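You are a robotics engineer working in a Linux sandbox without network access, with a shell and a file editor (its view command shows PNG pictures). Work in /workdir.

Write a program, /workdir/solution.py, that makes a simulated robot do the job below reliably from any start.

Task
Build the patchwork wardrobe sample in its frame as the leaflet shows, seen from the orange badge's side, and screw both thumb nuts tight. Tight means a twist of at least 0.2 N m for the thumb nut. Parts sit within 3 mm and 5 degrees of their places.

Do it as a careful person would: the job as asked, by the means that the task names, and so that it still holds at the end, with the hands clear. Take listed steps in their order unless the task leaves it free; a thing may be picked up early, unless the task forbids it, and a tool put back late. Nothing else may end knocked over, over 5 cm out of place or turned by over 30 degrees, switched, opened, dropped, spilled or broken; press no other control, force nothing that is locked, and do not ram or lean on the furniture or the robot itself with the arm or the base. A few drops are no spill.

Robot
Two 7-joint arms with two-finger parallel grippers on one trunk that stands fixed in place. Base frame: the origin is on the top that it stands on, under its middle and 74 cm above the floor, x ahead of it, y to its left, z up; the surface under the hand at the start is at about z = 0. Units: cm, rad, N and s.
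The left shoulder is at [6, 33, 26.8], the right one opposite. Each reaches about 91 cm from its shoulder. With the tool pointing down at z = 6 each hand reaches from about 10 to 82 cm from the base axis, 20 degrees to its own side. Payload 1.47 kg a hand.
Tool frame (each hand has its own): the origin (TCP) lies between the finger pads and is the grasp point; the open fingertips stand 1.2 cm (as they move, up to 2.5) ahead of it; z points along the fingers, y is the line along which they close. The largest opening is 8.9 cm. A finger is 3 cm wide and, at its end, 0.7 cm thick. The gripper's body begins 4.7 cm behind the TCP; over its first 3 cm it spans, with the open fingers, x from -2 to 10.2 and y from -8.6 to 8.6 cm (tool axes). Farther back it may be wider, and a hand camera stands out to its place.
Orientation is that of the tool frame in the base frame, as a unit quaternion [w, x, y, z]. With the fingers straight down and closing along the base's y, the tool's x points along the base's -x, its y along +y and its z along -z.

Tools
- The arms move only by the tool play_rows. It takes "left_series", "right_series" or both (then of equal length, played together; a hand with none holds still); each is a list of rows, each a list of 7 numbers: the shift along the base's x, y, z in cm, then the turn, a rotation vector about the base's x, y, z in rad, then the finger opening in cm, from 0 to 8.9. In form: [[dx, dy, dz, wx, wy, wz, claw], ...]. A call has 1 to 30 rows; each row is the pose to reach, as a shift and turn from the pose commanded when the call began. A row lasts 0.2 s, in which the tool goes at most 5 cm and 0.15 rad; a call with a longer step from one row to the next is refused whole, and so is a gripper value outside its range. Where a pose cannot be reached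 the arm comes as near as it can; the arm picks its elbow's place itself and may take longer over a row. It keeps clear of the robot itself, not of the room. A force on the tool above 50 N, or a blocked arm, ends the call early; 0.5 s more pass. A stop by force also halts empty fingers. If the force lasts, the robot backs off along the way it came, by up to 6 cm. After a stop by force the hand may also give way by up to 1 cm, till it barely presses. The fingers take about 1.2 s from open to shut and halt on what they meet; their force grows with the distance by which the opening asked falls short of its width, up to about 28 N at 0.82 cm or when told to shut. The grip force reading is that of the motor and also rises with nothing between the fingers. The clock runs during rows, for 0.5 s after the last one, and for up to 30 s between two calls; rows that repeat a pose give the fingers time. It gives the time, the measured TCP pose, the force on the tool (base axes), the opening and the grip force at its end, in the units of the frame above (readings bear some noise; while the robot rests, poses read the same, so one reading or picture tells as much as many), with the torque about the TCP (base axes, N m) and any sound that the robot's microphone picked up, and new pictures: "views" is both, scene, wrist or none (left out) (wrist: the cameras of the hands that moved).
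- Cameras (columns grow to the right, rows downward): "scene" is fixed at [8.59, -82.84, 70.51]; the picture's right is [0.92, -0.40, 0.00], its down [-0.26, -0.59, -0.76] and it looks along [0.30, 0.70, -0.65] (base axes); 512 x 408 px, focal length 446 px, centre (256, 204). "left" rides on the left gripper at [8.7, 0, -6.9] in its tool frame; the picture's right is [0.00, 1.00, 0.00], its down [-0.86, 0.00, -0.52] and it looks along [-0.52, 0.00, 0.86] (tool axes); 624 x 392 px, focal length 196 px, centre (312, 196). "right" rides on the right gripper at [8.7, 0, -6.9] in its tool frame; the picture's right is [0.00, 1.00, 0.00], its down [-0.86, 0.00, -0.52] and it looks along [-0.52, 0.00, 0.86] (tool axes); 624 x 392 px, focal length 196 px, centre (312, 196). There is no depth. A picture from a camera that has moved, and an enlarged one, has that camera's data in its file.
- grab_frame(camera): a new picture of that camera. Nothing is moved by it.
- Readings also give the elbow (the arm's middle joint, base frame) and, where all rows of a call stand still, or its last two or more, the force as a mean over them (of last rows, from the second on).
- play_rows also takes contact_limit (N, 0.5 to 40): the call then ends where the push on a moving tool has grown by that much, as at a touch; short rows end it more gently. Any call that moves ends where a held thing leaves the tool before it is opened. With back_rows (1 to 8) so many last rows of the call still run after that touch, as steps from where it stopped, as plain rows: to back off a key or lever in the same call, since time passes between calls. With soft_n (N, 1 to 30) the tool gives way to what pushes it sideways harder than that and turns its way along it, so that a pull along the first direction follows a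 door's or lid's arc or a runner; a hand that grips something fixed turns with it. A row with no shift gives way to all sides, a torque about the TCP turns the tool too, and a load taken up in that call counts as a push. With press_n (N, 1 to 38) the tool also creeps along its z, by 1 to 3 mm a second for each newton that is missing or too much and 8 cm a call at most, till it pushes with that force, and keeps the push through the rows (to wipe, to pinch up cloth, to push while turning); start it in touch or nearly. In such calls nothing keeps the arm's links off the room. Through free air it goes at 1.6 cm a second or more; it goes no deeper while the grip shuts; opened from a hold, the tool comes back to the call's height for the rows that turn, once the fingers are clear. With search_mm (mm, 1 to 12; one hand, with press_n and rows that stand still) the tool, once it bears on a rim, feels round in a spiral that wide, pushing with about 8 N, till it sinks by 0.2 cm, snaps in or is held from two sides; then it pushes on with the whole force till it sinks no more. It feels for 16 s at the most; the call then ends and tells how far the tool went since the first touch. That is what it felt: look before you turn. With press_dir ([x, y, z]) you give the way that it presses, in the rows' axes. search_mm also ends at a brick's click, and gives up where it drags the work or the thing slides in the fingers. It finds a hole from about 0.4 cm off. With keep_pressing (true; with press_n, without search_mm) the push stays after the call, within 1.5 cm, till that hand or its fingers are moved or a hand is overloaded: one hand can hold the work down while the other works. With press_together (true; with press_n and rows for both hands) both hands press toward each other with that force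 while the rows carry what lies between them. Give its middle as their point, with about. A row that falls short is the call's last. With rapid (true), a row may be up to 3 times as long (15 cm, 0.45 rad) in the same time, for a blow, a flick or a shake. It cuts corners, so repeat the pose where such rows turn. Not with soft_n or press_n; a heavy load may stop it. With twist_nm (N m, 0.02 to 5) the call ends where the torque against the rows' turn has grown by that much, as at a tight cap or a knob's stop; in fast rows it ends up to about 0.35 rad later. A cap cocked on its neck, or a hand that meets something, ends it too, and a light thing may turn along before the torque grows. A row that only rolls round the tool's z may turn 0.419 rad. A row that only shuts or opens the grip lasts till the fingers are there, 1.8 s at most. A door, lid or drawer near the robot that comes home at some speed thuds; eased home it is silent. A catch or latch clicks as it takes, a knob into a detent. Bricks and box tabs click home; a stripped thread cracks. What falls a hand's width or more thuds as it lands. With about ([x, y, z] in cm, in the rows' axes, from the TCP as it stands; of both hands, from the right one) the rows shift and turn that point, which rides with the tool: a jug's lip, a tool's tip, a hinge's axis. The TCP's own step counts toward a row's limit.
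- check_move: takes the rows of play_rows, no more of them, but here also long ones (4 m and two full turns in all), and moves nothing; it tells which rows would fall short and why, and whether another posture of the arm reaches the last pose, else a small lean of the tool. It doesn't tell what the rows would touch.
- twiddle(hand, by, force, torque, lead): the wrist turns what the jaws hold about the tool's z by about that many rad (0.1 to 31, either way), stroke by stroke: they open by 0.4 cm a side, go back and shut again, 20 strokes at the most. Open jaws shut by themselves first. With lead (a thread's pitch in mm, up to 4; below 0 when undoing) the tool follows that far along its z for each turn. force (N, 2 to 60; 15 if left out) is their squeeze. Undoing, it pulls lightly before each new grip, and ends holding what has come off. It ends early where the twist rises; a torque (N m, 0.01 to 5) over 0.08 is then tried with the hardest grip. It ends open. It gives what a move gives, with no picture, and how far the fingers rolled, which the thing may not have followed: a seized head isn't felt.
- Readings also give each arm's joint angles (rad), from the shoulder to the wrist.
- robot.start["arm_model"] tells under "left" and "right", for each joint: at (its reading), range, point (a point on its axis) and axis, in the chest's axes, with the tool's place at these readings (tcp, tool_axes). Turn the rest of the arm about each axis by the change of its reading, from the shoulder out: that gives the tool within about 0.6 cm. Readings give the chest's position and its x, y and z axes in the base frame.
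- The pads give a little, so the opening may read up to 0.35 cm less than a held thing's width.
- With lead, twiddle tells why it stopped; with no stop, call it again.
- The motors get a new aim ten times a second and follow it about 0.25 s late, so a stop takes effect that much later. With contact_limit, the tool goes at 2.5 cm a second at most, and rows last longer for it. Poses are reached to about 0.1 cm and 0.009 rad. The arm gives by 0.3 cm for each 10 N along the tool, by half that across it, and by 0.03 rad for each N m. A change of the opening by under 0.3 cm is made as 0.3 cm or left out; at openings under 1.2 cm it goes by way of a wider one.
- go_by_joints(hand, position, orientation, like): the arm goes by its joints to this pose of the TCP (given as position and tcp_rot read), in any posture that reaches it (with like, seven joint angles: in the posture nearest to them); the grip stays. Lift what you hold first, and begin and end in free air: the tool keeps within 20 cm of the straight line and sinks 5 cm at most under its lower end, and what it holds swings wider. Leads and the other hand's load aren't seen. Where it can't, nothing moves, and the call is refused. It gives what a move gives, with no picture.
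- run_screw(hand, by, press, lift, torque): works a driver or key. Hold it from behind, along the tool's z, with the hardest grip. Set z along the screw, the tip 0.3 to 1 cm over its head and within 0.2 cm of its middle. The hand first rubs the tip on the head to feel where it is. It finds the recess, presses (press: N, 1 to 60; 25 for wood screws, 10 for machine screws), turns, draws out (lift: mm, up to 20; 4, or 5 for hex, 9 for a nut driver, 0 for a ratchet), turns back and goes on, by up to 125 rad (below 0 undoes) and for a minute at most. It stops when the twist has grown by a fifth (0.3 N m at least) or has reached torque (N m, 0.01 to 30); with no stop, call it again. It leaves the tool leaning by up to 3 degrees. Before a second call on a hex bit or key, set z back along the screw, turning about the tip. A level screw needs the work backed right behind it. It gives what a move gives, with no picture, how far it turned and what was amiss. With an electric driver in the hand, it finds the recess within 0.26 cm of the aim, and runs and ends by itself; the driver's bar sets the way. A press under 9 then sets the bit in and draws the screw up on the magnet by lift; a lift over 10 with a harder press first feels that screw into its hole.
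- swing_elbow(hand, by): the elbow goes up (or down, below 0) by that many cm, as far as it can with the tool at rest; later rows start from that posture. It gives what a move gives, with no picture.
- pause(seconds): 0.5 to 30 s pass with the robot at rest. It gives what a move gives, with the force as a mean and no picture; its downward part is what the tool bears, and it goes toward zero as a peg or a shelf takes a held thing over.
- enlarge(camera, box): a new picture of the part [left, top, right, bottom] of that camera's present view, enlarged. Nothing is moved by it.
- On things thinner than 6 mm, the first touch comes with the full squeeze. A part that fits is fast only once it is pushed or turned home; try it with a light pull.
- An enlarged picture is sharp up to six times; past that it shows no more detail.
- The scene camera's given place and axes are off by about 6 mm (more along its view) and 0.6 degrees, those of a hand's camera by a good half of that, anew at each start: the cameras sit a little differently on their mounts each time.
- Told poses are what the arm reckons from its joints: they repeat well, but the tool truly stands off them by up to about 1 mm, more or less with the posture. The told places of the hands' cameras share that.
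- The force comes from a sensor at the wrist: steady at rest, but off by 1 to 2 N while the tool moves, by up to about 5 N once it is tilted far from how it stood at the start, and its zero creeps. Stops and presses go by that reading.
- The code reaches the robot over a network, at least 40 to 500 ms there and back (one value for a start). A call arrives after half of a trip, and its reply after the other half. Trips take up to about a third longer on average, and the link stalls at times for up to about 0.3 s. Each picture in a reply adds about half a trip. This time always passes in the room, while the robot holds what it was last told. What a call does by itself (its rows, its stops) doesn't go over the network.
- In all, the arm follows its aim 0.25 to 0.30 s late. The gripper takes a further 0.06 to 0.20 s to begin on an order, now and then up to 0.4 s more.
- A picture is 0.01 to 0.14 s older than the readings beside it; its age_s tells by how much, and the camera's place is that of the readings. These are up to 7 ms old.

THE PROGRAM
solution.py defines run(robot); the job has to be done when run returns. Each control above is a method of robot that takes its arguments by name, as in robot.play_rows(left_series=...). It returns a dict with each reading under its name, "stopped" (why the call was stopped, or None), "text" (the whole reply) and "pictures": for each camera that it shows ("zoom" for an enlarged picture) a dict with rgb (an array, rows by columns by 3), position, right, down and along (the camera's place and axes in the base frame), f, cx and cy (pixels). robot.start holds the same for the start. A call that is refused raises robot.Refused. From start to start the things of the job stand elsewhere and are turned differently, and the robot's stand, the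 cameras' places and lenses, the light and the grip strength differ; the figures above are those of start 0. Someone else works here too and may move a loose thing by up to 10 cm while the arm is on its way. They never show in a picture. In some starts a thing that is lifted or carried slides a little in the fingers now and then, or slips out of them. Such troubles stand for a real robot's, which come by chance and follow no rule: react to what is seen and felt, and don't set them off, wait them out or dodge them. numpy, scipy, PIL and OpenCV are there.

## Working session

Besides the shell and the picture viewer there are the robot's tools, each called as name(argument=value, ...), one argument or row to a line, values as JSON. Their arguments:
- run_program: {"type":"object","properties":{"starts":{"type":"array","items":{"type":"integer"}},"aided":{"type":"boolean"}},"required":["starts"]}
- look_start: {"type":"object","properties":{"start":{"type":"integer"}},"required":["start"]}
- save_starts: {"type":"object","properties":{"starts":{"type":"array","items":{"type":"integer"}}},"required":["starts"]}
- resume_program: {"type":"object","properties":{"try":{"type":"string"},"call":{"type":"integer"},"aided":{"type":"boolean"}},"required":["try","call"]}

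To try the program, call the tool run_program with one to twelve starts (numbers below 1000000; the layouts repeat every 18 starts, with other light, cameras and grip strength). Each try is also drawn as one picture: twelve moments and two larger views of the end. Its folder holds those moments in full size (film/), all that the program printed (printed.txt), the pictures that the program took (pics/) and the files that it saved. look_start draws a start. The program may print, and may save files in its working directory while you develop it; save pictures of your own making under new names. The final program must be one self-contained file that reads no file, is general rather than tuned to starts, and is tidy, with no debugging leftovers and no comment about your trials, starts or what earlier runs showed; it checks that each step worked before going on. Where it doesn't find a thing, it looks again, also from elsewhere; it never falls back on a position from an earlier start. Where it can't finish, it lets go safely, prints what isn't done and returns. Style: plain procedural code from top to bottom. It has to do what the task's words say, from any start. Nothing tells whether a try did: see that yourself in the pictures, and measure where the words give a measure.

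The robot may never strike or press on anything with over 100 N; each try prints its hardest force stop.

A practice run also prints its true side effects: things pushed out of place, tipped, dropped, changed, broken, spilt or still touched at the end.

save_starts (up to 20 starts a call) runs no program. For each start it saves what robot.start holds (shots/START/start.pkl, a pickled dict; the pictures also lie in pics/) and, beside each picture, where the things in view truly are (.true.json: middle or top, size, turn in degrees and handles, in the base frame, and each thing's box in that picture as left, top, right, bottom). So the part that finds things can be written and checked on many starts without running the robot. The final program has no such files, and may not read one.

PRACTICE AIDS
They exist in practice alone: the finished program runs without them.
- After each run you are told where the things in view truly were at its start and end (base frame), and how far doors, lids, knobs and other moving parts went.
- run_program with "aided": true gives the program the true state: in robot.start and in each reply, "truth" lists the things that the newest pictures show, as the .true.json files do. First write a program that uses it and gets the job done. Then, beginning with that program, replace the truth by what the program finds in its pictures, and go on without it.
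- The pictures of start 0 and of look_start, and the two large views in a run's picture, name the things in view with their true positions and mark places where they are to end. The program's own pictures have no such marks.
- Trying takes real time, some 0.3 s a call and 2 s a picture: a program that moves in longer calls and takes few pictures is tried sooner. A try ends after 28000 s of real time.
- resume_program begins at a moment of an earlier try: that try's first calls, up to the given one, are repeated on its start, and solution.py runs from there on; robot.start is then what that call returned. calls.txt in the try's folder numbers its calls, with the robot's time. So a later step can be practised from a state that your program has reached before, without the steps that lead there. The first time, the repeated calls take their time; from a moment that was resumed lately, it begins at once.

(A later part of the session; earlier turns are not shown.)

View /tmp/a.png

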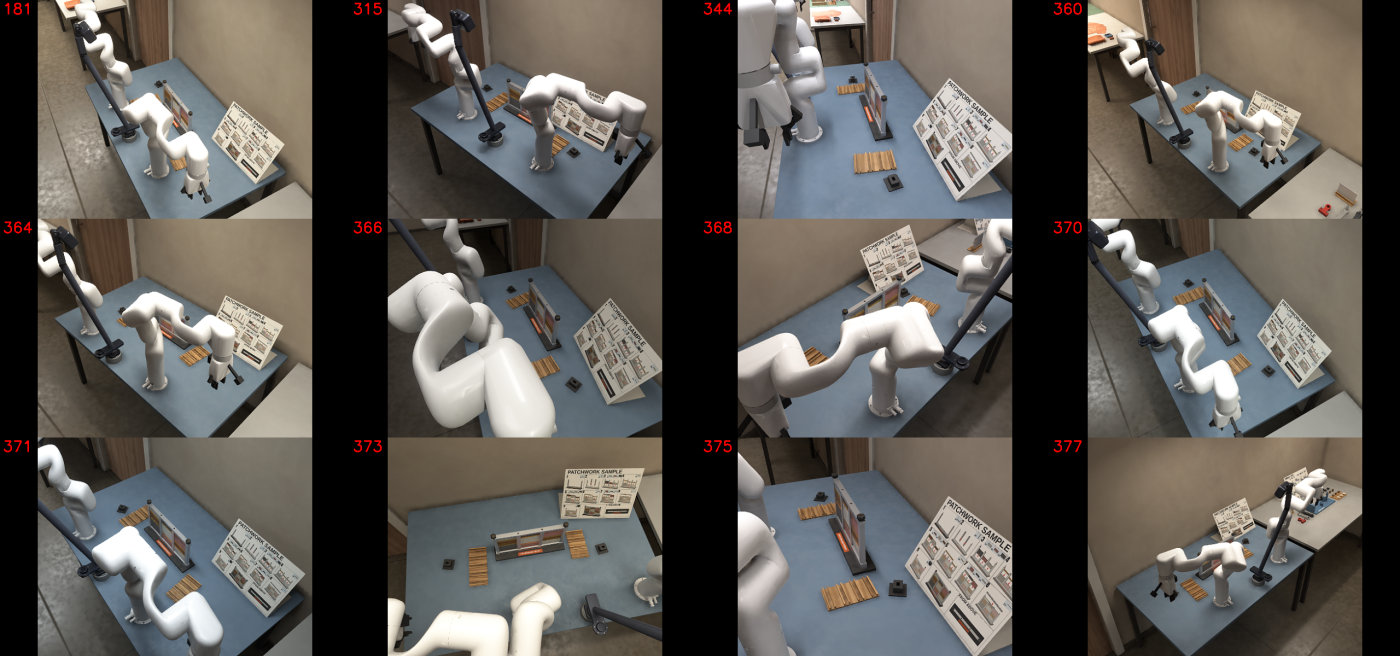

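```bash
cd /workdir; ls; wc -l src/*.py; ls runs 2>/dev/null | tail
```

```text
build.sh
calib.pkl
devlib.py
drill.sh
ds.py
e1.py
e2.py
e3.py
e4.py
e5.py
e6.py
e7.py
ed.py
fitdev.py
fits.pkl
good_047.py
layouts.txt
mk.sh
mkresume.py
mont.py
ov.py
pics
proto.py
refit.py
resume.pkl
runs
shots
solution.py
src
src_v1
start0
stitch.py
t1.py
t10.py
t11.py
t12.py
t13.py
t14.py
t15.py
t16.py
t17.py
t18.py
t19.py
t2.py
t20.py
t21.py
t22.py
t23.py
t24.py
t25.py
t26.py
t27.py
t28.py
t29.py
t3.py
t30.py
t31.py
t32.py
t33.py
t34.py
t35.py
t36.py
t4.py
t5.py
t6.py
t7.py
t8.py
t9.py
tcal.py
tdev.py
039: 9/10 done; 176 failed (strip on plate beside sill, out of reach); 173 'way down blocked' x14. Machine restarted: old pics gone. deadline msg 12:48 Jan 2
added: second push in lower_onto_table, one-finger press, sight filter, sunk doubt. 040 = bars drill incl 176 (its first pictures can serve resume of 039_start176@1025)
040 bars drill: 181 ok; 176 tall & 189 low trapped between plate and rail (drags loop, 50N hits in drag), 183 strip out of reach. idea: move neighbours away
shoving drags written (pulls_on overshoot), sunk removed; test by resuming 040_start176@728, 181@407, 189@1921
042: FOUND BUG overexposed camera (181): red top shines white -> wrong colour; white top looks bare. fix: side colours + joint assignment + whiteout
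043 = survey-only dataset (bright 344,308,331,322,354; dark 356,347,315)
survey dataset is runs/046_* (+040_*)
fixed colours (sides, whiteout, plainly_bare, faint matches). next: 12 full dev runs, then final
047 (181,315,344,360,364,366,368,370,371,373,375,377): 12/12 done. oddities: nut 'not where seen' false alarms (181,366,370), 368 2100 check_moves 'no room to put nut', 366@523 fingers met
    64 src/a_head.py
   288 src/b_motion.py
    51 src/c_camera.py
   105 src/d_edges.py
    86 src/e_shapes.py
   333 src/f_survey.py
   284 src/g_plan.py
   200 src/h_handle.py
   170 src/i_build.py
   309 src/k_lost.py
   226 src/m_right.py
   188 src/w_run.py
    94 src/x_dev.py
    55 src/y_drill.py
  2453 total
047_start344
047_start360
047_start364
047_start366
047_start368
047_start370
047_start371
047_start373
047_start375
047_start377
```

```bash
cd /workdir; cat src/a_head.py src/b_motion.py src/c_camera.py
```

```text
"""Builds the patchwork wardrobe sample: stiles, panels and strips, top rail, thumb nuts.

Lengths are in cm and angles in rad. Everything is found with the hand cameras, whose
mounts are first calibrated on the frame. A pose is a pair (position, axes). A hand's
"bearing" is the direction, seen from above, in which its camera stands out (the tool's x).
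A part's own origin is the middle of its top face; the fingers close along its y.
The frame's x points away from the badge and its y to the left.
"""
from collections import Counter
from itertools import chain, islice, product

import cv2
import numpy as np
from scipy import fft, ndimage
from scipy.optimize import least_squares
from scipy.spatial.distance import cdist
from scipy.spatial.transform import Rotation

HANDS = ("right", "left")
OTHER = {"right": "left", "left": "right"}
SIDE = {"right": -1.0, "left": 1.0}
SHOULDER = {"right": np.array([6.0, -33.0, 26.8]), "left": np.array([6.0, 33.0, 26.8])}
CAMERA = np.array([8.7, 0.0, -6.9])
CAMERA_AXES = np.array([[0.0, -0.8563, -0.5165], [1.0, 0.0, 0.0], [0.0, -0.5165, 0.8563]])
WIDE_OPEN = 8.9
FELL_SHORT = "the arm fell short"
UP = np.array([0.0, 0.0, 1.0])
SIGNS = np.array(list(product((-1, 1), repeat=3)))
FACES = Rotation.create_group("O")    # the 24 ways to lay a box down

# The leaflet's steps, each a list of (kind, colour, bay or side), with the left one as 1 and the right one as -1.
STRIPS = [("strip", "brass", 1), ("strip", "brass", 0), ("strip", "brass", -1)]
LEAFLET = [[("stile", "metal", 1), ("stile", "metal", -1)],
           [("tall", "dark", 1), ("medium", "red", 0), ("medium", "white", -1)], STRIPS,
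           [("medium", "brown", 1), ("tall", "white", 0), ("low", "brown", -1)], STRIPS,
           [("low", "white", 1), ("low", "dark", 0), ("tall", "red", -1)],
           [("rail", "metal", 0)], [("nut", "black", 1), ("nut", "black", -1)]]
SIZE = {"strip": (11.0, 1.0, 1.2), "low": (11.0, 1.0, 2.8), "medium": (11.0, 1.0, 4.4), "tall": (11.0, 1.0, 6.8),
        "stile": (1.9, 2.0, 18.6), "rail": (38.0, 2.2, 1.3), "nut": (2.6, 2.6, 1.65)}
PANELS = ("low", "medium", "tall")
BARS = ("strip", *PANELS)
BEVEL = 0.04
BAY_PITCH = 11.92
SILL = 4.0          # height of the bottom rail, on which the panels stand
STILE_TOP = 20.4
POST_TOP = 20.5
STUD_TOP = 23.2
RACK_FLOOR = 0.6
STAND_FLOOR = 0.8
EASEL_TOP = 27.5

robot = None
state = {}


class Trouble(Exception):
    """A step did not work."""


def check(condition, complaint):
    if not condition:
        raise Trouble(complaint)


# ---------------------------------------------------------------- poses and moves

def wrap(angle):
    return (angle + np.pi) % (2 * np.pi) - np.pi


def heading(angle):
    return np.array([np.cos(angle), np.sin(angle), 0.0])


def turn(vector):
    return Rotation.from_rotvec(vector).as_matrix()


def turn_vector(matrix):
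    return Rotation.from_matrix(matrix).as_rotvec()


def compose(outer, inner):
    return outer[0] + outer[1] @ inner[0], outer[1] @ inner[1]


def inverse(pose):
    return -pose[0] @ pose[1], pose[1].T


def posed(points, pose):
    return points @ pose[1].T + pose[0]


def backed(pose, distance):
    """The tool's pose drawn back along the fingers."""
    return pose[0] - distance * pose[1][:, 2], pose[1]


def shifted(pose, shift):
    return pose[0] + shift, pose[1]


def pointing_down(bearing):
    """Tool axes with the fingers straight down and the camera towards the bearing."""
    return np.column_stack([heading(bearing), heading(bearing - np.pi / 2), -UP])


def shortest_turn(start, end):
    """The least rotation vector that takes one direction into another."""
    axis = np.cross(start, end)
    size = np.linalg.norm(axis)
    return axis / size * np.arctan2(size, start @ end) if size > 1e-9 else np.zeros(3)


def lean_and_bearing(axes):
    lean = shortest_turn(-UP, axes[:, 2])
    x = turn(-lean) @ axes[:, 0]
    return lean, np.arctan2(x[1], x[0])


def polar(hand, position):
    """Radius and azimuth of a point about the hand's shoulder."""
    d = position[:2] - SHOULDER[hand][:2]
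    return np.hypot(*d), np.arctan2(d[1], d[0])


def around(hand, radius, azimuth, height):
    return SHOULDER[hand] * [1, 1, 0] + radius * heading(azimuth) + height * UP


def measured(hand):
    w, x, y, z = state["reply"][hand + "_tcp_rot"]
    return np.array(state["reply"][hand + "_position"]), Rotation.from_quat([x, y, z, w]).as_matrix()


def finger_gap(hand):
    return state["reply"][hand + "_finger_gap"]


def holding(hand):
    return bool(state["held"]) and state["held"]["hand"] == hand


def as_rows(hand, poses):
    """Rows for the poses, with turns that run on smoothly past half a turn."""
    (origin, origin_axes), rows, last = state["aim"][hand], [], np.zeros(3)
    for position, axes in poses:
        w = turn_vector(axes @ origin_axes.T)
        whole_turn = 2 * np.pi * w / max(np.linalg.norm(w), 1e-9)
        last = min((w, w - whole_turn), key=lambda option: np.linalg.norm(option - last))
        rows.append([float(v) for v in (*(position - origin), *last, state["claw"][hand])])
    return rows


def play(hand, poses, **options):
    """Plays poses (position, axes) as rows; gives why the arm stopped short, or None."""
    for first in range(0, len(poses), 30):
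        chunk = poses[first:first + 30]
        start = state["aim"][hand]
        state["reply"] = robot.play_rows(**{hand + "_series": as_rows(hand, chunk)}, **options)
        position, axes = measured(hand)
        goal, goal_axes = chunk[-1]
        error, twist = position - goal, turn_vector(axes @ goal_axes.T)
        stopped = state["reply"]["stopped"]
        if not stopped and np.linalg.norm(error) < 0.5 and np.linalg.norm(twist) < 0.04:
            state["aim"][hand] = goal + 0.15 * error, turn(0.15 * twist) @ goal_axes
            continue
        state["aim"][hand] = position, axes
        if stopped and "row's line" in stopped:
            line = straight([start] + chunk, 0.02, 0.002)
            state["aim"][hand] = min(line, key=lambda pose: np.linalg.norm(pose[0] - position))
        return stopped or FELL_SHORT
    return None


def straight(poses, step, turn_step=0.12):
    """Poses along straight lines through the given ones, in steps no longer than asked."""
    out = []
    for (p0, axes0), (p1, axes1) in zip(poses, poses[1:]):
        w = turn_vector(axes1 @ axes0.T)
        n = int(max(np.linalg.norm(p1 - p0) / step, np.linalg.norm(w) / turn_step)) + 1
        out += [(p0 + (p1 - p0) * i / n, turn(w * i / n) @ axes0) for i in range(1, n + 1)]
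    return out


def move(hand, position, axes=None, step=2.5, rest=0, **options):
    """Goes straight to a pose and rests there for some rows."""
    axes = state["aim"][hand][1] if axes is None else axes
    poses = straight([state["aim"][hand], (position, axes)], step)
    return play(hand, poses + poses[-1:] * rest, **options)


def settle(hand, pose, tries=3):
    """Goes to a pose and trims what the readings show to be left over."""
    aim = pose
    for _ in range(tries):
        move(hand, *aim)
        position, axes = measured(hand)
        error, twist = pose[0] - position, turn_vector(pose[1] @ axes.T)
        if np.linalg.norm(error[:2]) < 0.05 and np.abs(twist).max() < 0.0035:
            return
        aim = aim[0] + 0.7 * error, turn(0.7 * twist) @ aim[1]


def set_claw(hand, opening):
    state["claw"][hand] = opening
    return play(hand, [state["aim"][hand]] * 2)


def wrist_roll(hand, position, axes):
    """The camera's bearing from the arm's outward direction; the wrist ends near half a turn."""
    return wrap(lean_and_bearing(axes)[1] - polar(hand, position)[1])


def eased_wrist(hand, share):
    """Upright tool axes that take this share of its winding out of the last joint."""
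    winding = SIDE[hand] * state["reply"][hand + "_joint angles"][6]
    return pointing_down(lean_and_bearing(measured(hand)[1])[1] - share * winding)


def wrist_centre(hand, position, axes):
    outward = heading(polar(hand, position - 24.7 * axes[:, 2])[1])
    across = outward - axes[:, 2] * (outward @ axes[:, 2])
    return position - 24.7 * axes[:, 2] - 7.6 * across / np.linalg.norm(across)


def elbow_when_up(hand, pose):
    wrist = wrist_centre(hand, *pose)
    span = np.linalg.norm(wrist - SHOULDER[hand])
    way = (wrist - SHOULDER[hand]) / span
    along = np.clip((span ** 2 + 29.8 ** 2 - 35.1 ** 2) / (2 * span), -29.8, 29.8)
    above = (UP - way * way[2]) / np.hypot(*way[:2])
    return SHOULDER[hand] + along * way + np.sqrt(29.8 ** 2 - along ** 2) * above


def beyond_table(hand, pose):
    """How far the hand, or what it holds, juts out past the table's far edge toward the wall."""
    points = np.concatenate([cube([2.8, 0, -8], [15.2, 10.4, 8]), cube([0, 0, -25], [9, 9, 0])])
    if holding(hand):
        points = np.concatenate([points, corners_of(state["held"]["part"]["kind"], state["held"]["pose"])])
    return posed(points, pose)[:, 0].max() - state["far edge"]


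def in_reach(hand, position, axes):
    arm = wrist_centre(hand, position, axes) - SHOULDER[hand]
    return (15.0 < np.linalg.norm(arm) < 64.0 and np.hypot(*arm[:2]) > 11.0
            and abs(wrist_roll(hand, position, axes)) < 2.8 and beyond_table(hand, (position, axes)) < 0.5)


def highest(radius):
    """How high the TCP gets at this radius, pointing down."""
    return 2.1 + np.sqrt(max(63.5 ** 2 - (radius - 7.6) ** 2, 0))


def farthest(height):
    return 7.6 + np.sqrt(63.5 ** 2 - (height - 2.1) ** 2)


def swing(hand, corners):
    """Poses through the given ones that swing about the shoulder and keep within the wrist's range."""
    figures = [np.r_[polar(hand, p), p[2], wrist_roll(hand, p, axes), lean_and_bearing(axes)[0]]
               for p, axes in corners]
    poses = corners[:1]
    for start, end in zip(figures, figures[1:]):
        change = end - start
        shift = np.linalg.norm(change[:3] * [1, max(start[0], end[0]), 1])
        twist = abs(change[1] + change[3]) + np.linalg.norm(change[4:])
        if shift > 0.05 or twist > 0.005:
            for t in [*np.linspace(0, 1, int(max(shift / 3.8, twist / 0.13)) + 2)[1:], 1.0]:
                radius, azimuth, height, roll, *lean = start + t * change
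                pose = around(hand, radius, azimuth, height), turn(lean) @ pointing_down(azimuth + roll)
                poses.append(shifted(pose, -max(beyond_table(hand, pose) - 0.5, 0) * heading(0)))
    return straight(poses + corners[-1:], 4.8, 0.145)


def way_up(hand, pose, height):
    """The corners of the way from a pose up to a travelling height."""
    radius, azimuth = polar(hand, pose[0])
    if pose[0][2] >= height and radius <= farthest(height):
        return [pose]
    radius = max(radius, 25.0)
    upright = pointing_down(lean_and_bearing(pose[1])[1])
    return [pose, (around(hand, radius, azimuth, max(min(height, highest(radius)), pose[0][2])), upright),
            (around(hand, min(radius, farthest(height)), azimuth, height), upright)]


def route(hand, start, end, height):
    return swing(hand, way_up(hand, start, height) + way_up(hand, end, height)[::-1])


def can_follow(hand, poses):
    """Whether the arm can follow the poses from where it is without meeting the robot itself."""
    spaced = [poses[i] for i in np.unique(np.linspace(0, len(poses) - 1, 30).round().astype(int))]
    try:
        text = robot.check_move(**{hand + "_series": as_rows(hand, spaced)})["text"]
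    except robot.Refused as refusal:
        text = str(refusal)
    if "every row is in reach" not in text: print("CANNOT", hand, poses[-1][0].round(), text[text.find("("):][:70])  # DEV
    return "every row is in reach" in text


def raise_elbow(hand):
    """Swings the elbow back up where it has sunk sideways toward the work."""
    sunk = elbow_when_up(hand, measured(hand))[2] - state["reply"][hand + "_elbow"][2]
    if sunk > 4.0:
        print("ELBOW", hand, round(sunk), state["reply"][hand + "_joint angles"], end=" ")  # DEV
        state["reply"] = robot.swing_elbow(hand=hand, by=float(sunk - 0.5))
        print(round(elbow_when_up(hand, measured(hand))[2] - state["reply"][hand + "_elbow"][2]), state["reply"][hand + "_joint angles"], state["reply"]["stopped"], np.round(measured(hand)[0] - state["aim"][hand][0], 2))  # DEV


def travel(hand, pose, height=33.0):
    """Goes up to a travelling height, across, and down to a pose; an empty arm that gets stuck up there frees itself."""
    down = way_up(hand, pose, height)[::-1]
    for corners in [way_up(hand, state["aim"][hand], height) + down[:1]] + [down] * (len(down) > 1):
        stopped = play(hand, swing(hand, [state["aim"][hand]] + corners[1:]))
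        if stopped: print("SHORT", measured(hand)[0], state["reply"][hand + "_joint angles"], [l for l in state["reply"]["text"].split("\n") if len(l) > 75 and "axes" not in l])  # DEV
        if stopped == FELL_SHORT and not holding(hand) and state["aim"][hand][0][2] > 32:
            unwind(hand, SIDE[hand] * np.clip(SIDE[hand] * polar(hand, state["aim"][hand][0])[1], 0, 1.6))
        check(not stopped, f"the {hand} hand did not get to {np.round(pose[0])}: {stopped}")
        raise_elbow(hand)


def park(hand):
    """Takes the hand out to its side, clear of the work and of the other arm."""
    pose = around(hand, 42.0, 1.6 * SIDE[hand], 38.0), pointing_down(1.6 * SIDE[hand])
    if np.linalg.norm(state["aim"][hand][0] - pose[0]) > 2.0:
        travel(hand, pose)


def usual_joints(hand, azimuth):
    third = -0.42 * (SIDE[hand] * azimuth + 0.7)
    return [-SIDE[hand] * azimuth - third, -0.2, third, 1.7, 0.0, 1.6, 0.0]


def unwind(hand, azimuth):
    """Takes the arm by its joints into its usual posture, with the hand high over the table."""
    x, y, z, w = Rotation.from_matrix(pointing_down(azimuth)).as_quat().tolist()
    state["reply"] = robot.go_by_joints(hand=hand, position=around(hand, 42.0, azimuth, 42.0).tolist(),
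                                        orientation=[w, x, y, z], like=usual_joints(hand, float(azimuth)))
    state["aim"][hand] = measured(hand)
    print("UNWIND", hand, state["reply"][hand + "_joint angles"], state["reply"]["stopped"])  # DEV


def relax(hand):
    """Brings an empty arm back to its usual posture if its joints have wound away from it."""
    azimuth = polar(hand, state["aim"][hand][0])[1]
    if abs(state["reply"][hand + "_joint angles"][2] - usual_joints(hand, azimuth)[2]) > 0.7:
        travel(hand, (around(hand, 42.0, azimuth, 42.0), pointing_down(azimuth)))
        unwind(hand, azimuth)


# ---------------------------------------------------------------- cameras

def keep_picture(hand, picture):
    picture = dict(picture, hand=hand)
    picture["told"] = np.column_stack([picture["right"], picture["down"], picture["along"]])
    return picture


def zoom_pictures(hand, points, most=6.0):
    """A list with an enlarged picture that just holds the points; empty if they are out of view."""
    position, axes = measured(hand)
    view = dict(hand=hand, position=position + axes @ CAMERA, told=axes @ CAMERA_AXES, **state["lens"][hand])
    pixels = project(view, np.reshape(points, (-1, 3)))
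    low, high = np.clip(pixels.min(0), 0, [624, 392]), np.clip(pixels.max(0), 0, [624, 392])
    if (high - low).min() <= 0:
        return []
    width = int(np.clip(max(*((high - low) * [1, 624 / 392]), 624 / most), 0, 624))
    size = np.array([width, int(width * 392 / 624)])
    corner = np.clip((low + high - size) / 2, 0, [624, 392] - size).astype(int)
    box = [int(v) for v in (*corner, *(corner + size))]
    return [keep_picture(hand, robot.enlarge(camera=hand, box=box)["pictures"]["zoom"])]


def camera_pose(picture, mount=None):
    mount = state["mount"][picture["hand"]] if mount is None else mount
    return picture["position"] + picture["told"] @ mount[:3], picture["told"] @ turn(mount[3:])


def project(picture, points, mount=None):
    centre, axes = camera_pose(picture, mount)
    d = (points - centre) @ axes
    return d[..., :2] / np.maximum(d[..., 2:], 0.01) * picture["f"] + [picture["cx"], picture["cy"]]


def on_plane(picture, pixel, height):
    """Where the ray through a pixel meets a level plane."""
    centre, axes = camera_pose(picture)
    ray = axes @ [pixel[0] - picture["cx"], pixel[1] - picture["cy"], picture["f"]]
    return centre + ray * (height - centre[2]) / ray[2]


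def lattice(values):
    """All points with these values of x, y and z."""
    return np.array(list(product(*values)))


def cube(centre, size):
    """The eight corners of an upright box."""
    return centre + SIGNS * size / 2
```

```bash
cd /workdir; cat src/d_edges.py src/e_shapes.py
```

```text
# ---------------------------------------------------------------- fitting outlines to pictures

FINE = [(0.25, 0.1), (0, 0.09)]    # the last rounds of a fit


def strokes(corners, step):
    """An open line through the corners, cut into short strokes (n, 2, 3)."""
    pieces = []
    for a, b in zip(corners, corners[1:]):
        points = np.linspace(a, b, int(np.ceil(np.linalg.norm(np.subtract(b, a)) / step)) + 1)
        pieces.append(np.stack([points[:-1], points[1:]], 1))
    return np.concatenate(pieces)


def oblong(x0, x1, y0, y1, z, step):
    """Strokes round a level face, anticlockwise from above; reversed, they go round a hole."""
    x0, x1, y0, y1 = *sorted((x0, x1)), *sorted((y0, y1))
    return strokes([[x0, y0, z], [x1, y0, z], [x1, y1, z], [x0, y1, z], [x0, y0, z]], step)


def ring(x, y, z, radius):
    """Twelve strokes that touch a level circle, anticlockwise from above."""
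    corners = [[x, y, z] + radius / np.cos(np.pi / 12) * heading(a) for a in np.linspace(0, 2 * np.pi, 13)]
    return strokes(corners, np.pi * radius)


def placed(shape, position, angle):
    return shape @ turn(angle * UP).T + position


def sample(image, pixels):
    flat = (pixels.reshape(len(pixels), -1, 2) - 0.5).astype(np.float32)
    values = cv2.remap(image, flat[..., 0], flat[..., 1], cv2.INTER_LINEAR, borderMode=cv2.BORDER_REPLICATE)
    return values.reshape(*pixels.shape[:-1], -1)


def in_view(picture, pixels, margin=3):
    return ((pixels > margin) & (pixels < np.array(picture["rgb"].shape[1::-1]) - margin)).all(-1)


def find_edges(picture, ends, search, reach, bright):
    """The edge point near each stroke (in pixels), after the common shift that suits them all.

    With bright, only edges count that are brighter on the stroke's inner side.
    """
    middle, along = ends.mean(1), ends[:, 1] - ends[:, 0]
    normal = along[:, ::-1] * [1, -1] / np.maximum(np.linalg.norm(along, axis=1, keepdims=True), 1e-6)
    half = int(2 * (1.42 * search + reach)) + 3
    offsets = np.arange(-half - 1, half + 2) / 2
    grid = (middle[:, None, None] + offsets[:, None, None] * normal[:, None, None]
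            + np.linspace(-0.35, 0.35, 5)[:, None] * along[:, None, None])
    profile = sample(cv2.GaussianBlur(picture["rgb"].astype(np.float32), (0, 0), 0.7), grid).mean(2)
    slope, offsets = profile[:, 2:] - profile[:, :-2], offsets[1:-1]
    strength = np.maximum(1.7 * slope[..., 0], 0) if bright else np.linalg.norm(slope, axis=2)
    peak = (strength == ndimage.maximum_filter1d(strength, 3)) & (strength > 4)
    peak[:, [0, -1]] = False
    worth = peak * strength / (strength + 12)
    expected = np.zeros(len(ends))
    if search:
        steps = np.linspace(-search, search, 2 * int(min(1.5 * search / reach + 3, 20)) + 1)
        shifts = np.stack(np.meshgrid(steps, steps), -1).reshape(-1, 2)
        spread = ndimage.gaussian_filter1d(worth, reach)
        score = np.take_along_axis(spread, np.rint(2 * normal @ shifts.T).astype(int) + half, 1).sum(0)
        expected = normal @ shifts[np.argmax(score * (1 - 0.05 * (shifts ** 2).sum(1) / search ** 2))]
    worth *= np.maximum(1 - ((offsets - expected[:, None]) / (reach + 0.3)) ** 2, 0)
    hit = np.flatnonzero(worth.max(1) > 0)
    k = worth[hit].argmax(1)
    before, top, after = (strength[hit, k + i] for i in (-1, 0, 1))
    offset = offsets[k] + 0.25 * (before - after) / (before - 2 * top + after - 1e-6)
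    return hit, middle[hit] + offset[:, None] * normal[hit], normal[hit]


def fit_outline(pictures, outline, guess, spread, rounds, bright=False, mount=None):
    """Finds the figures for which outline(figures, picture) lies on the pictures' edges.

    Each round gives how far (cm) to search and how far a single edge may be off. Gives the
    figures and the share of the strokes in view that lie on an edge.
    """
    def pixels(figures, picture, chosen=slice(None)):
        return project(picture, outline(figures, picture)[chosen], mount and mount(figures, picture))

    def misses(figures):
        return np.concatenate([((pixels(figures, picture, chosen).mean(1) - point) * normal).sum(1) / noise
                               for picture, chosen, point, normal, noise in found] + [[]])

    def costs(figures):
        miss = misses(figures)
        return np.r_[np.sign(miss) * np.sqrt(np.log1p(miss ** 2)), (figures - guess) / spread]

    figures = guess = np.array(guess, float)
    for search, reach in rounds:
        found, total = [], 0
        for picture in pictures:
            ends = pixels(figures, picture)
            shown = np.flatnonzero(in_view(picture, ends).all(1))
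            if len(shown) > 3:
                distance = np.linalg.norm(outline(figures, picture)[shown].mean(1) - picture["position"], axis=1)
                scale = picture["f"] / np.median(distance)
                hit, point, normal = find_edges(picture, ends[shown], search * scale, max(reach * scale, 1.2), bright)
                found.append((picture, shown[hit], point, normal, np.hypot(0.3, 0.3 * (search + reach) * scale)))
                total += len(shown)
        figures = least_squares(costs, figures, x_scale=spread, max_nfev=25, ftol=1e-5).x
    return figures, (np.abs(misses(figures)) < 2).sum() / max(total, 1)


def frame_base():
    """The badge, the bottom rail and its two sockets."""
    sockets = [oblong(-0.52, 0.52, y - 0.79, y + 0.79, SILL, 0.6)[:, ::-1] for y in (-BAY_PITCH / 2, BAY_PITCH / 2)]
    rail = [strokes([[1.2 * s, -16 * s, SILL], [1.2 * s, 16 * s, SILL]], 1.5) for s in (-1, 1)]
    return np.concatenate([oblong(-4, -2, -7, 7, 1.7, 1.0), *rail, *sockets])


def upright_top(web, flanges):
    """The top of a stile or post, whose web and flanges span these ranges of y."""
    lips = [oblong(0.75 * s, 0.93 * s, *flanges, 0, 0.4) for s in (-1, 1)]
    return np.concatenate([oblong(-0.56, 0.56, *web, 0, 0.4), *lips])


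def post_top(side):
    return upright_top((-0.4 * side, 0.8 * side), (-side, 0.8 * side)) + [0, 1.5 * BAY_PITCH * side, POST_TOP]


def part_top(kind):
    """What a camera at its x end sees of a part from above."""
    length, width, height = SIZE[kind]
    if kind == "stile":
        return upright_top((-0.4, 0.4), (-1, 1))
    if kind == "nut":
        return np.concatenate([ring(0, 0, 0, 0.52), ring(0, 0, 0, 0.32)[:, ::-1]])
    x, y = np.array([length, width]) / 2 - BEVEL * (kind in BARS)
    sides = [strokes([[-x, s * y, 0], [x, s * y, 0]], 1.0) for s in (-1, 1)]
    ends = [strokes([[s * x, -0.8 * y, 0], [s * x, 0.8 * y, 0]], 0.12) for s in (-1, 1)]
    if kind == "rail":
        return np.concatenate(sides + [ring(s * BAY_PITCH / 2, 0, 0, 0.435) for s in (-1, 1)])
    return np.concatenate([*sides, *ends, ends[1] + [BEVEL, 0, BEVEL - height]])


def part_in_hand(kind):
    """What the hand's camera sees of a part that it holds."""
    length, width, height = SIZE[kind]
    if kind == "stile":
        half = np.concatenate([strokes([[0.95, 1, 0], [0.95, 1, -16.4]], 1.2),
                               strokes([[0.95, 0.8, -16.4], [0.95, 0.98, -16.4]], 0.06),
                               strokes([[0.5, 0, -18.5], [0.5, 0.6, -18.5]], 0.15),
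                               strokes([[0.5, 0.75, -17.9], [0.5, 0.75, -18.3]], 0.2),
                               strokes([[0, 0.3, 0.1], [0, 0.3, 0.8]], 0.25),
                               *(strokes([[x, 0.4, 0], [x, 0.95, 0]], 0.2) for x in (0.95, 0.75, -0.75, -0.95))])
        return np.concatenate([half, half * [1, -1, 1]])
    if kind in PANELS:
        x, y = length / 2 - BEVEL, width / 2 - BEVEL / 2
        corners = [strokes([[x, s * y, 0], [x, s * y, -height]], 1.0) for s in (-1, 1)]
        return np.concatenate([part_top(kind), *corners])
    return part_top(kind)


def box_edges(middle, size, eye):
    """Strokes along those edges of a box that show from the eye."""
    lines, half = [], np.array(size) / 2
    for axis in np.eye(3):
        u, v = np.roll(axis, 1), np.roll(axis, 2)
        for one, other in ((u, v), (u, -v), (-u, v), (-u, -v)):
            point = middle + (one + other) * (half - BEVEL / 2)
            if max((eye - point) @ one, (eye - point) @ other) > 0:
                lines.append(strokes([point - axis * half, point + axis * half], min(1.0, axis @ half / 2)))
    return np.concatenate(lines)


def part_seen_from(kind, eye):
    """What shows of a part from any side; the eye is given in the part's axes."""
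    length, width, height = SIZE[kind]
    if kind == "stile":
        groove = [strokes([[x, np.sign(eye[1]), 0], [x, np.sign(eye[1]), -16.4]], 1.0) for x in (-0.75, 0.75)]
        return np.concatenate([box_edges(-8.2 * UP, (length, width, 16.4), eye), *groove * int(abs(eye[1]) > 4),
                               box_edges(-17.5 * UP, (1.0, 1.5, 2.2), eye), box_edges(0.5 * UP, (0.5, 0.5, 1.0), eye)])
    if kind == "nut":
        rims = [ring(0, 0, z, 1.25) for z in (0, -1.15)]
        rims = [rim[(eye[:2] @ rim[:, 0, :2].T > 0) | shown] for rim, shown in zip(rims, (eye[2] > 0, eye[2] < -1.15))]
        level, hub = (0, 0.52) if eye[2] > 0 else (-height, 0.8)
        return np.concatenate(rims + [ring(0, 0, level, hub), ring(0, 0, level, 0.32)] * int(abs(eye[2]) > 5))
    return box_edges(-height / 2 * UP, SIZE[kind], eye)


def corners_of(kind, pose, margin=0.0):
    return posed(cube(-SIZE[kind][2] / 2 * UP, np.add(SIZE[kind], 2 * margin)), pose)


def with_axes(kind, pose, axes):
    """A part's pose with other axes, but the same middle."""
    return pose[0] + SIZE[kind][2] / 2 * (axes - pose[1])[:, 2], axes
```

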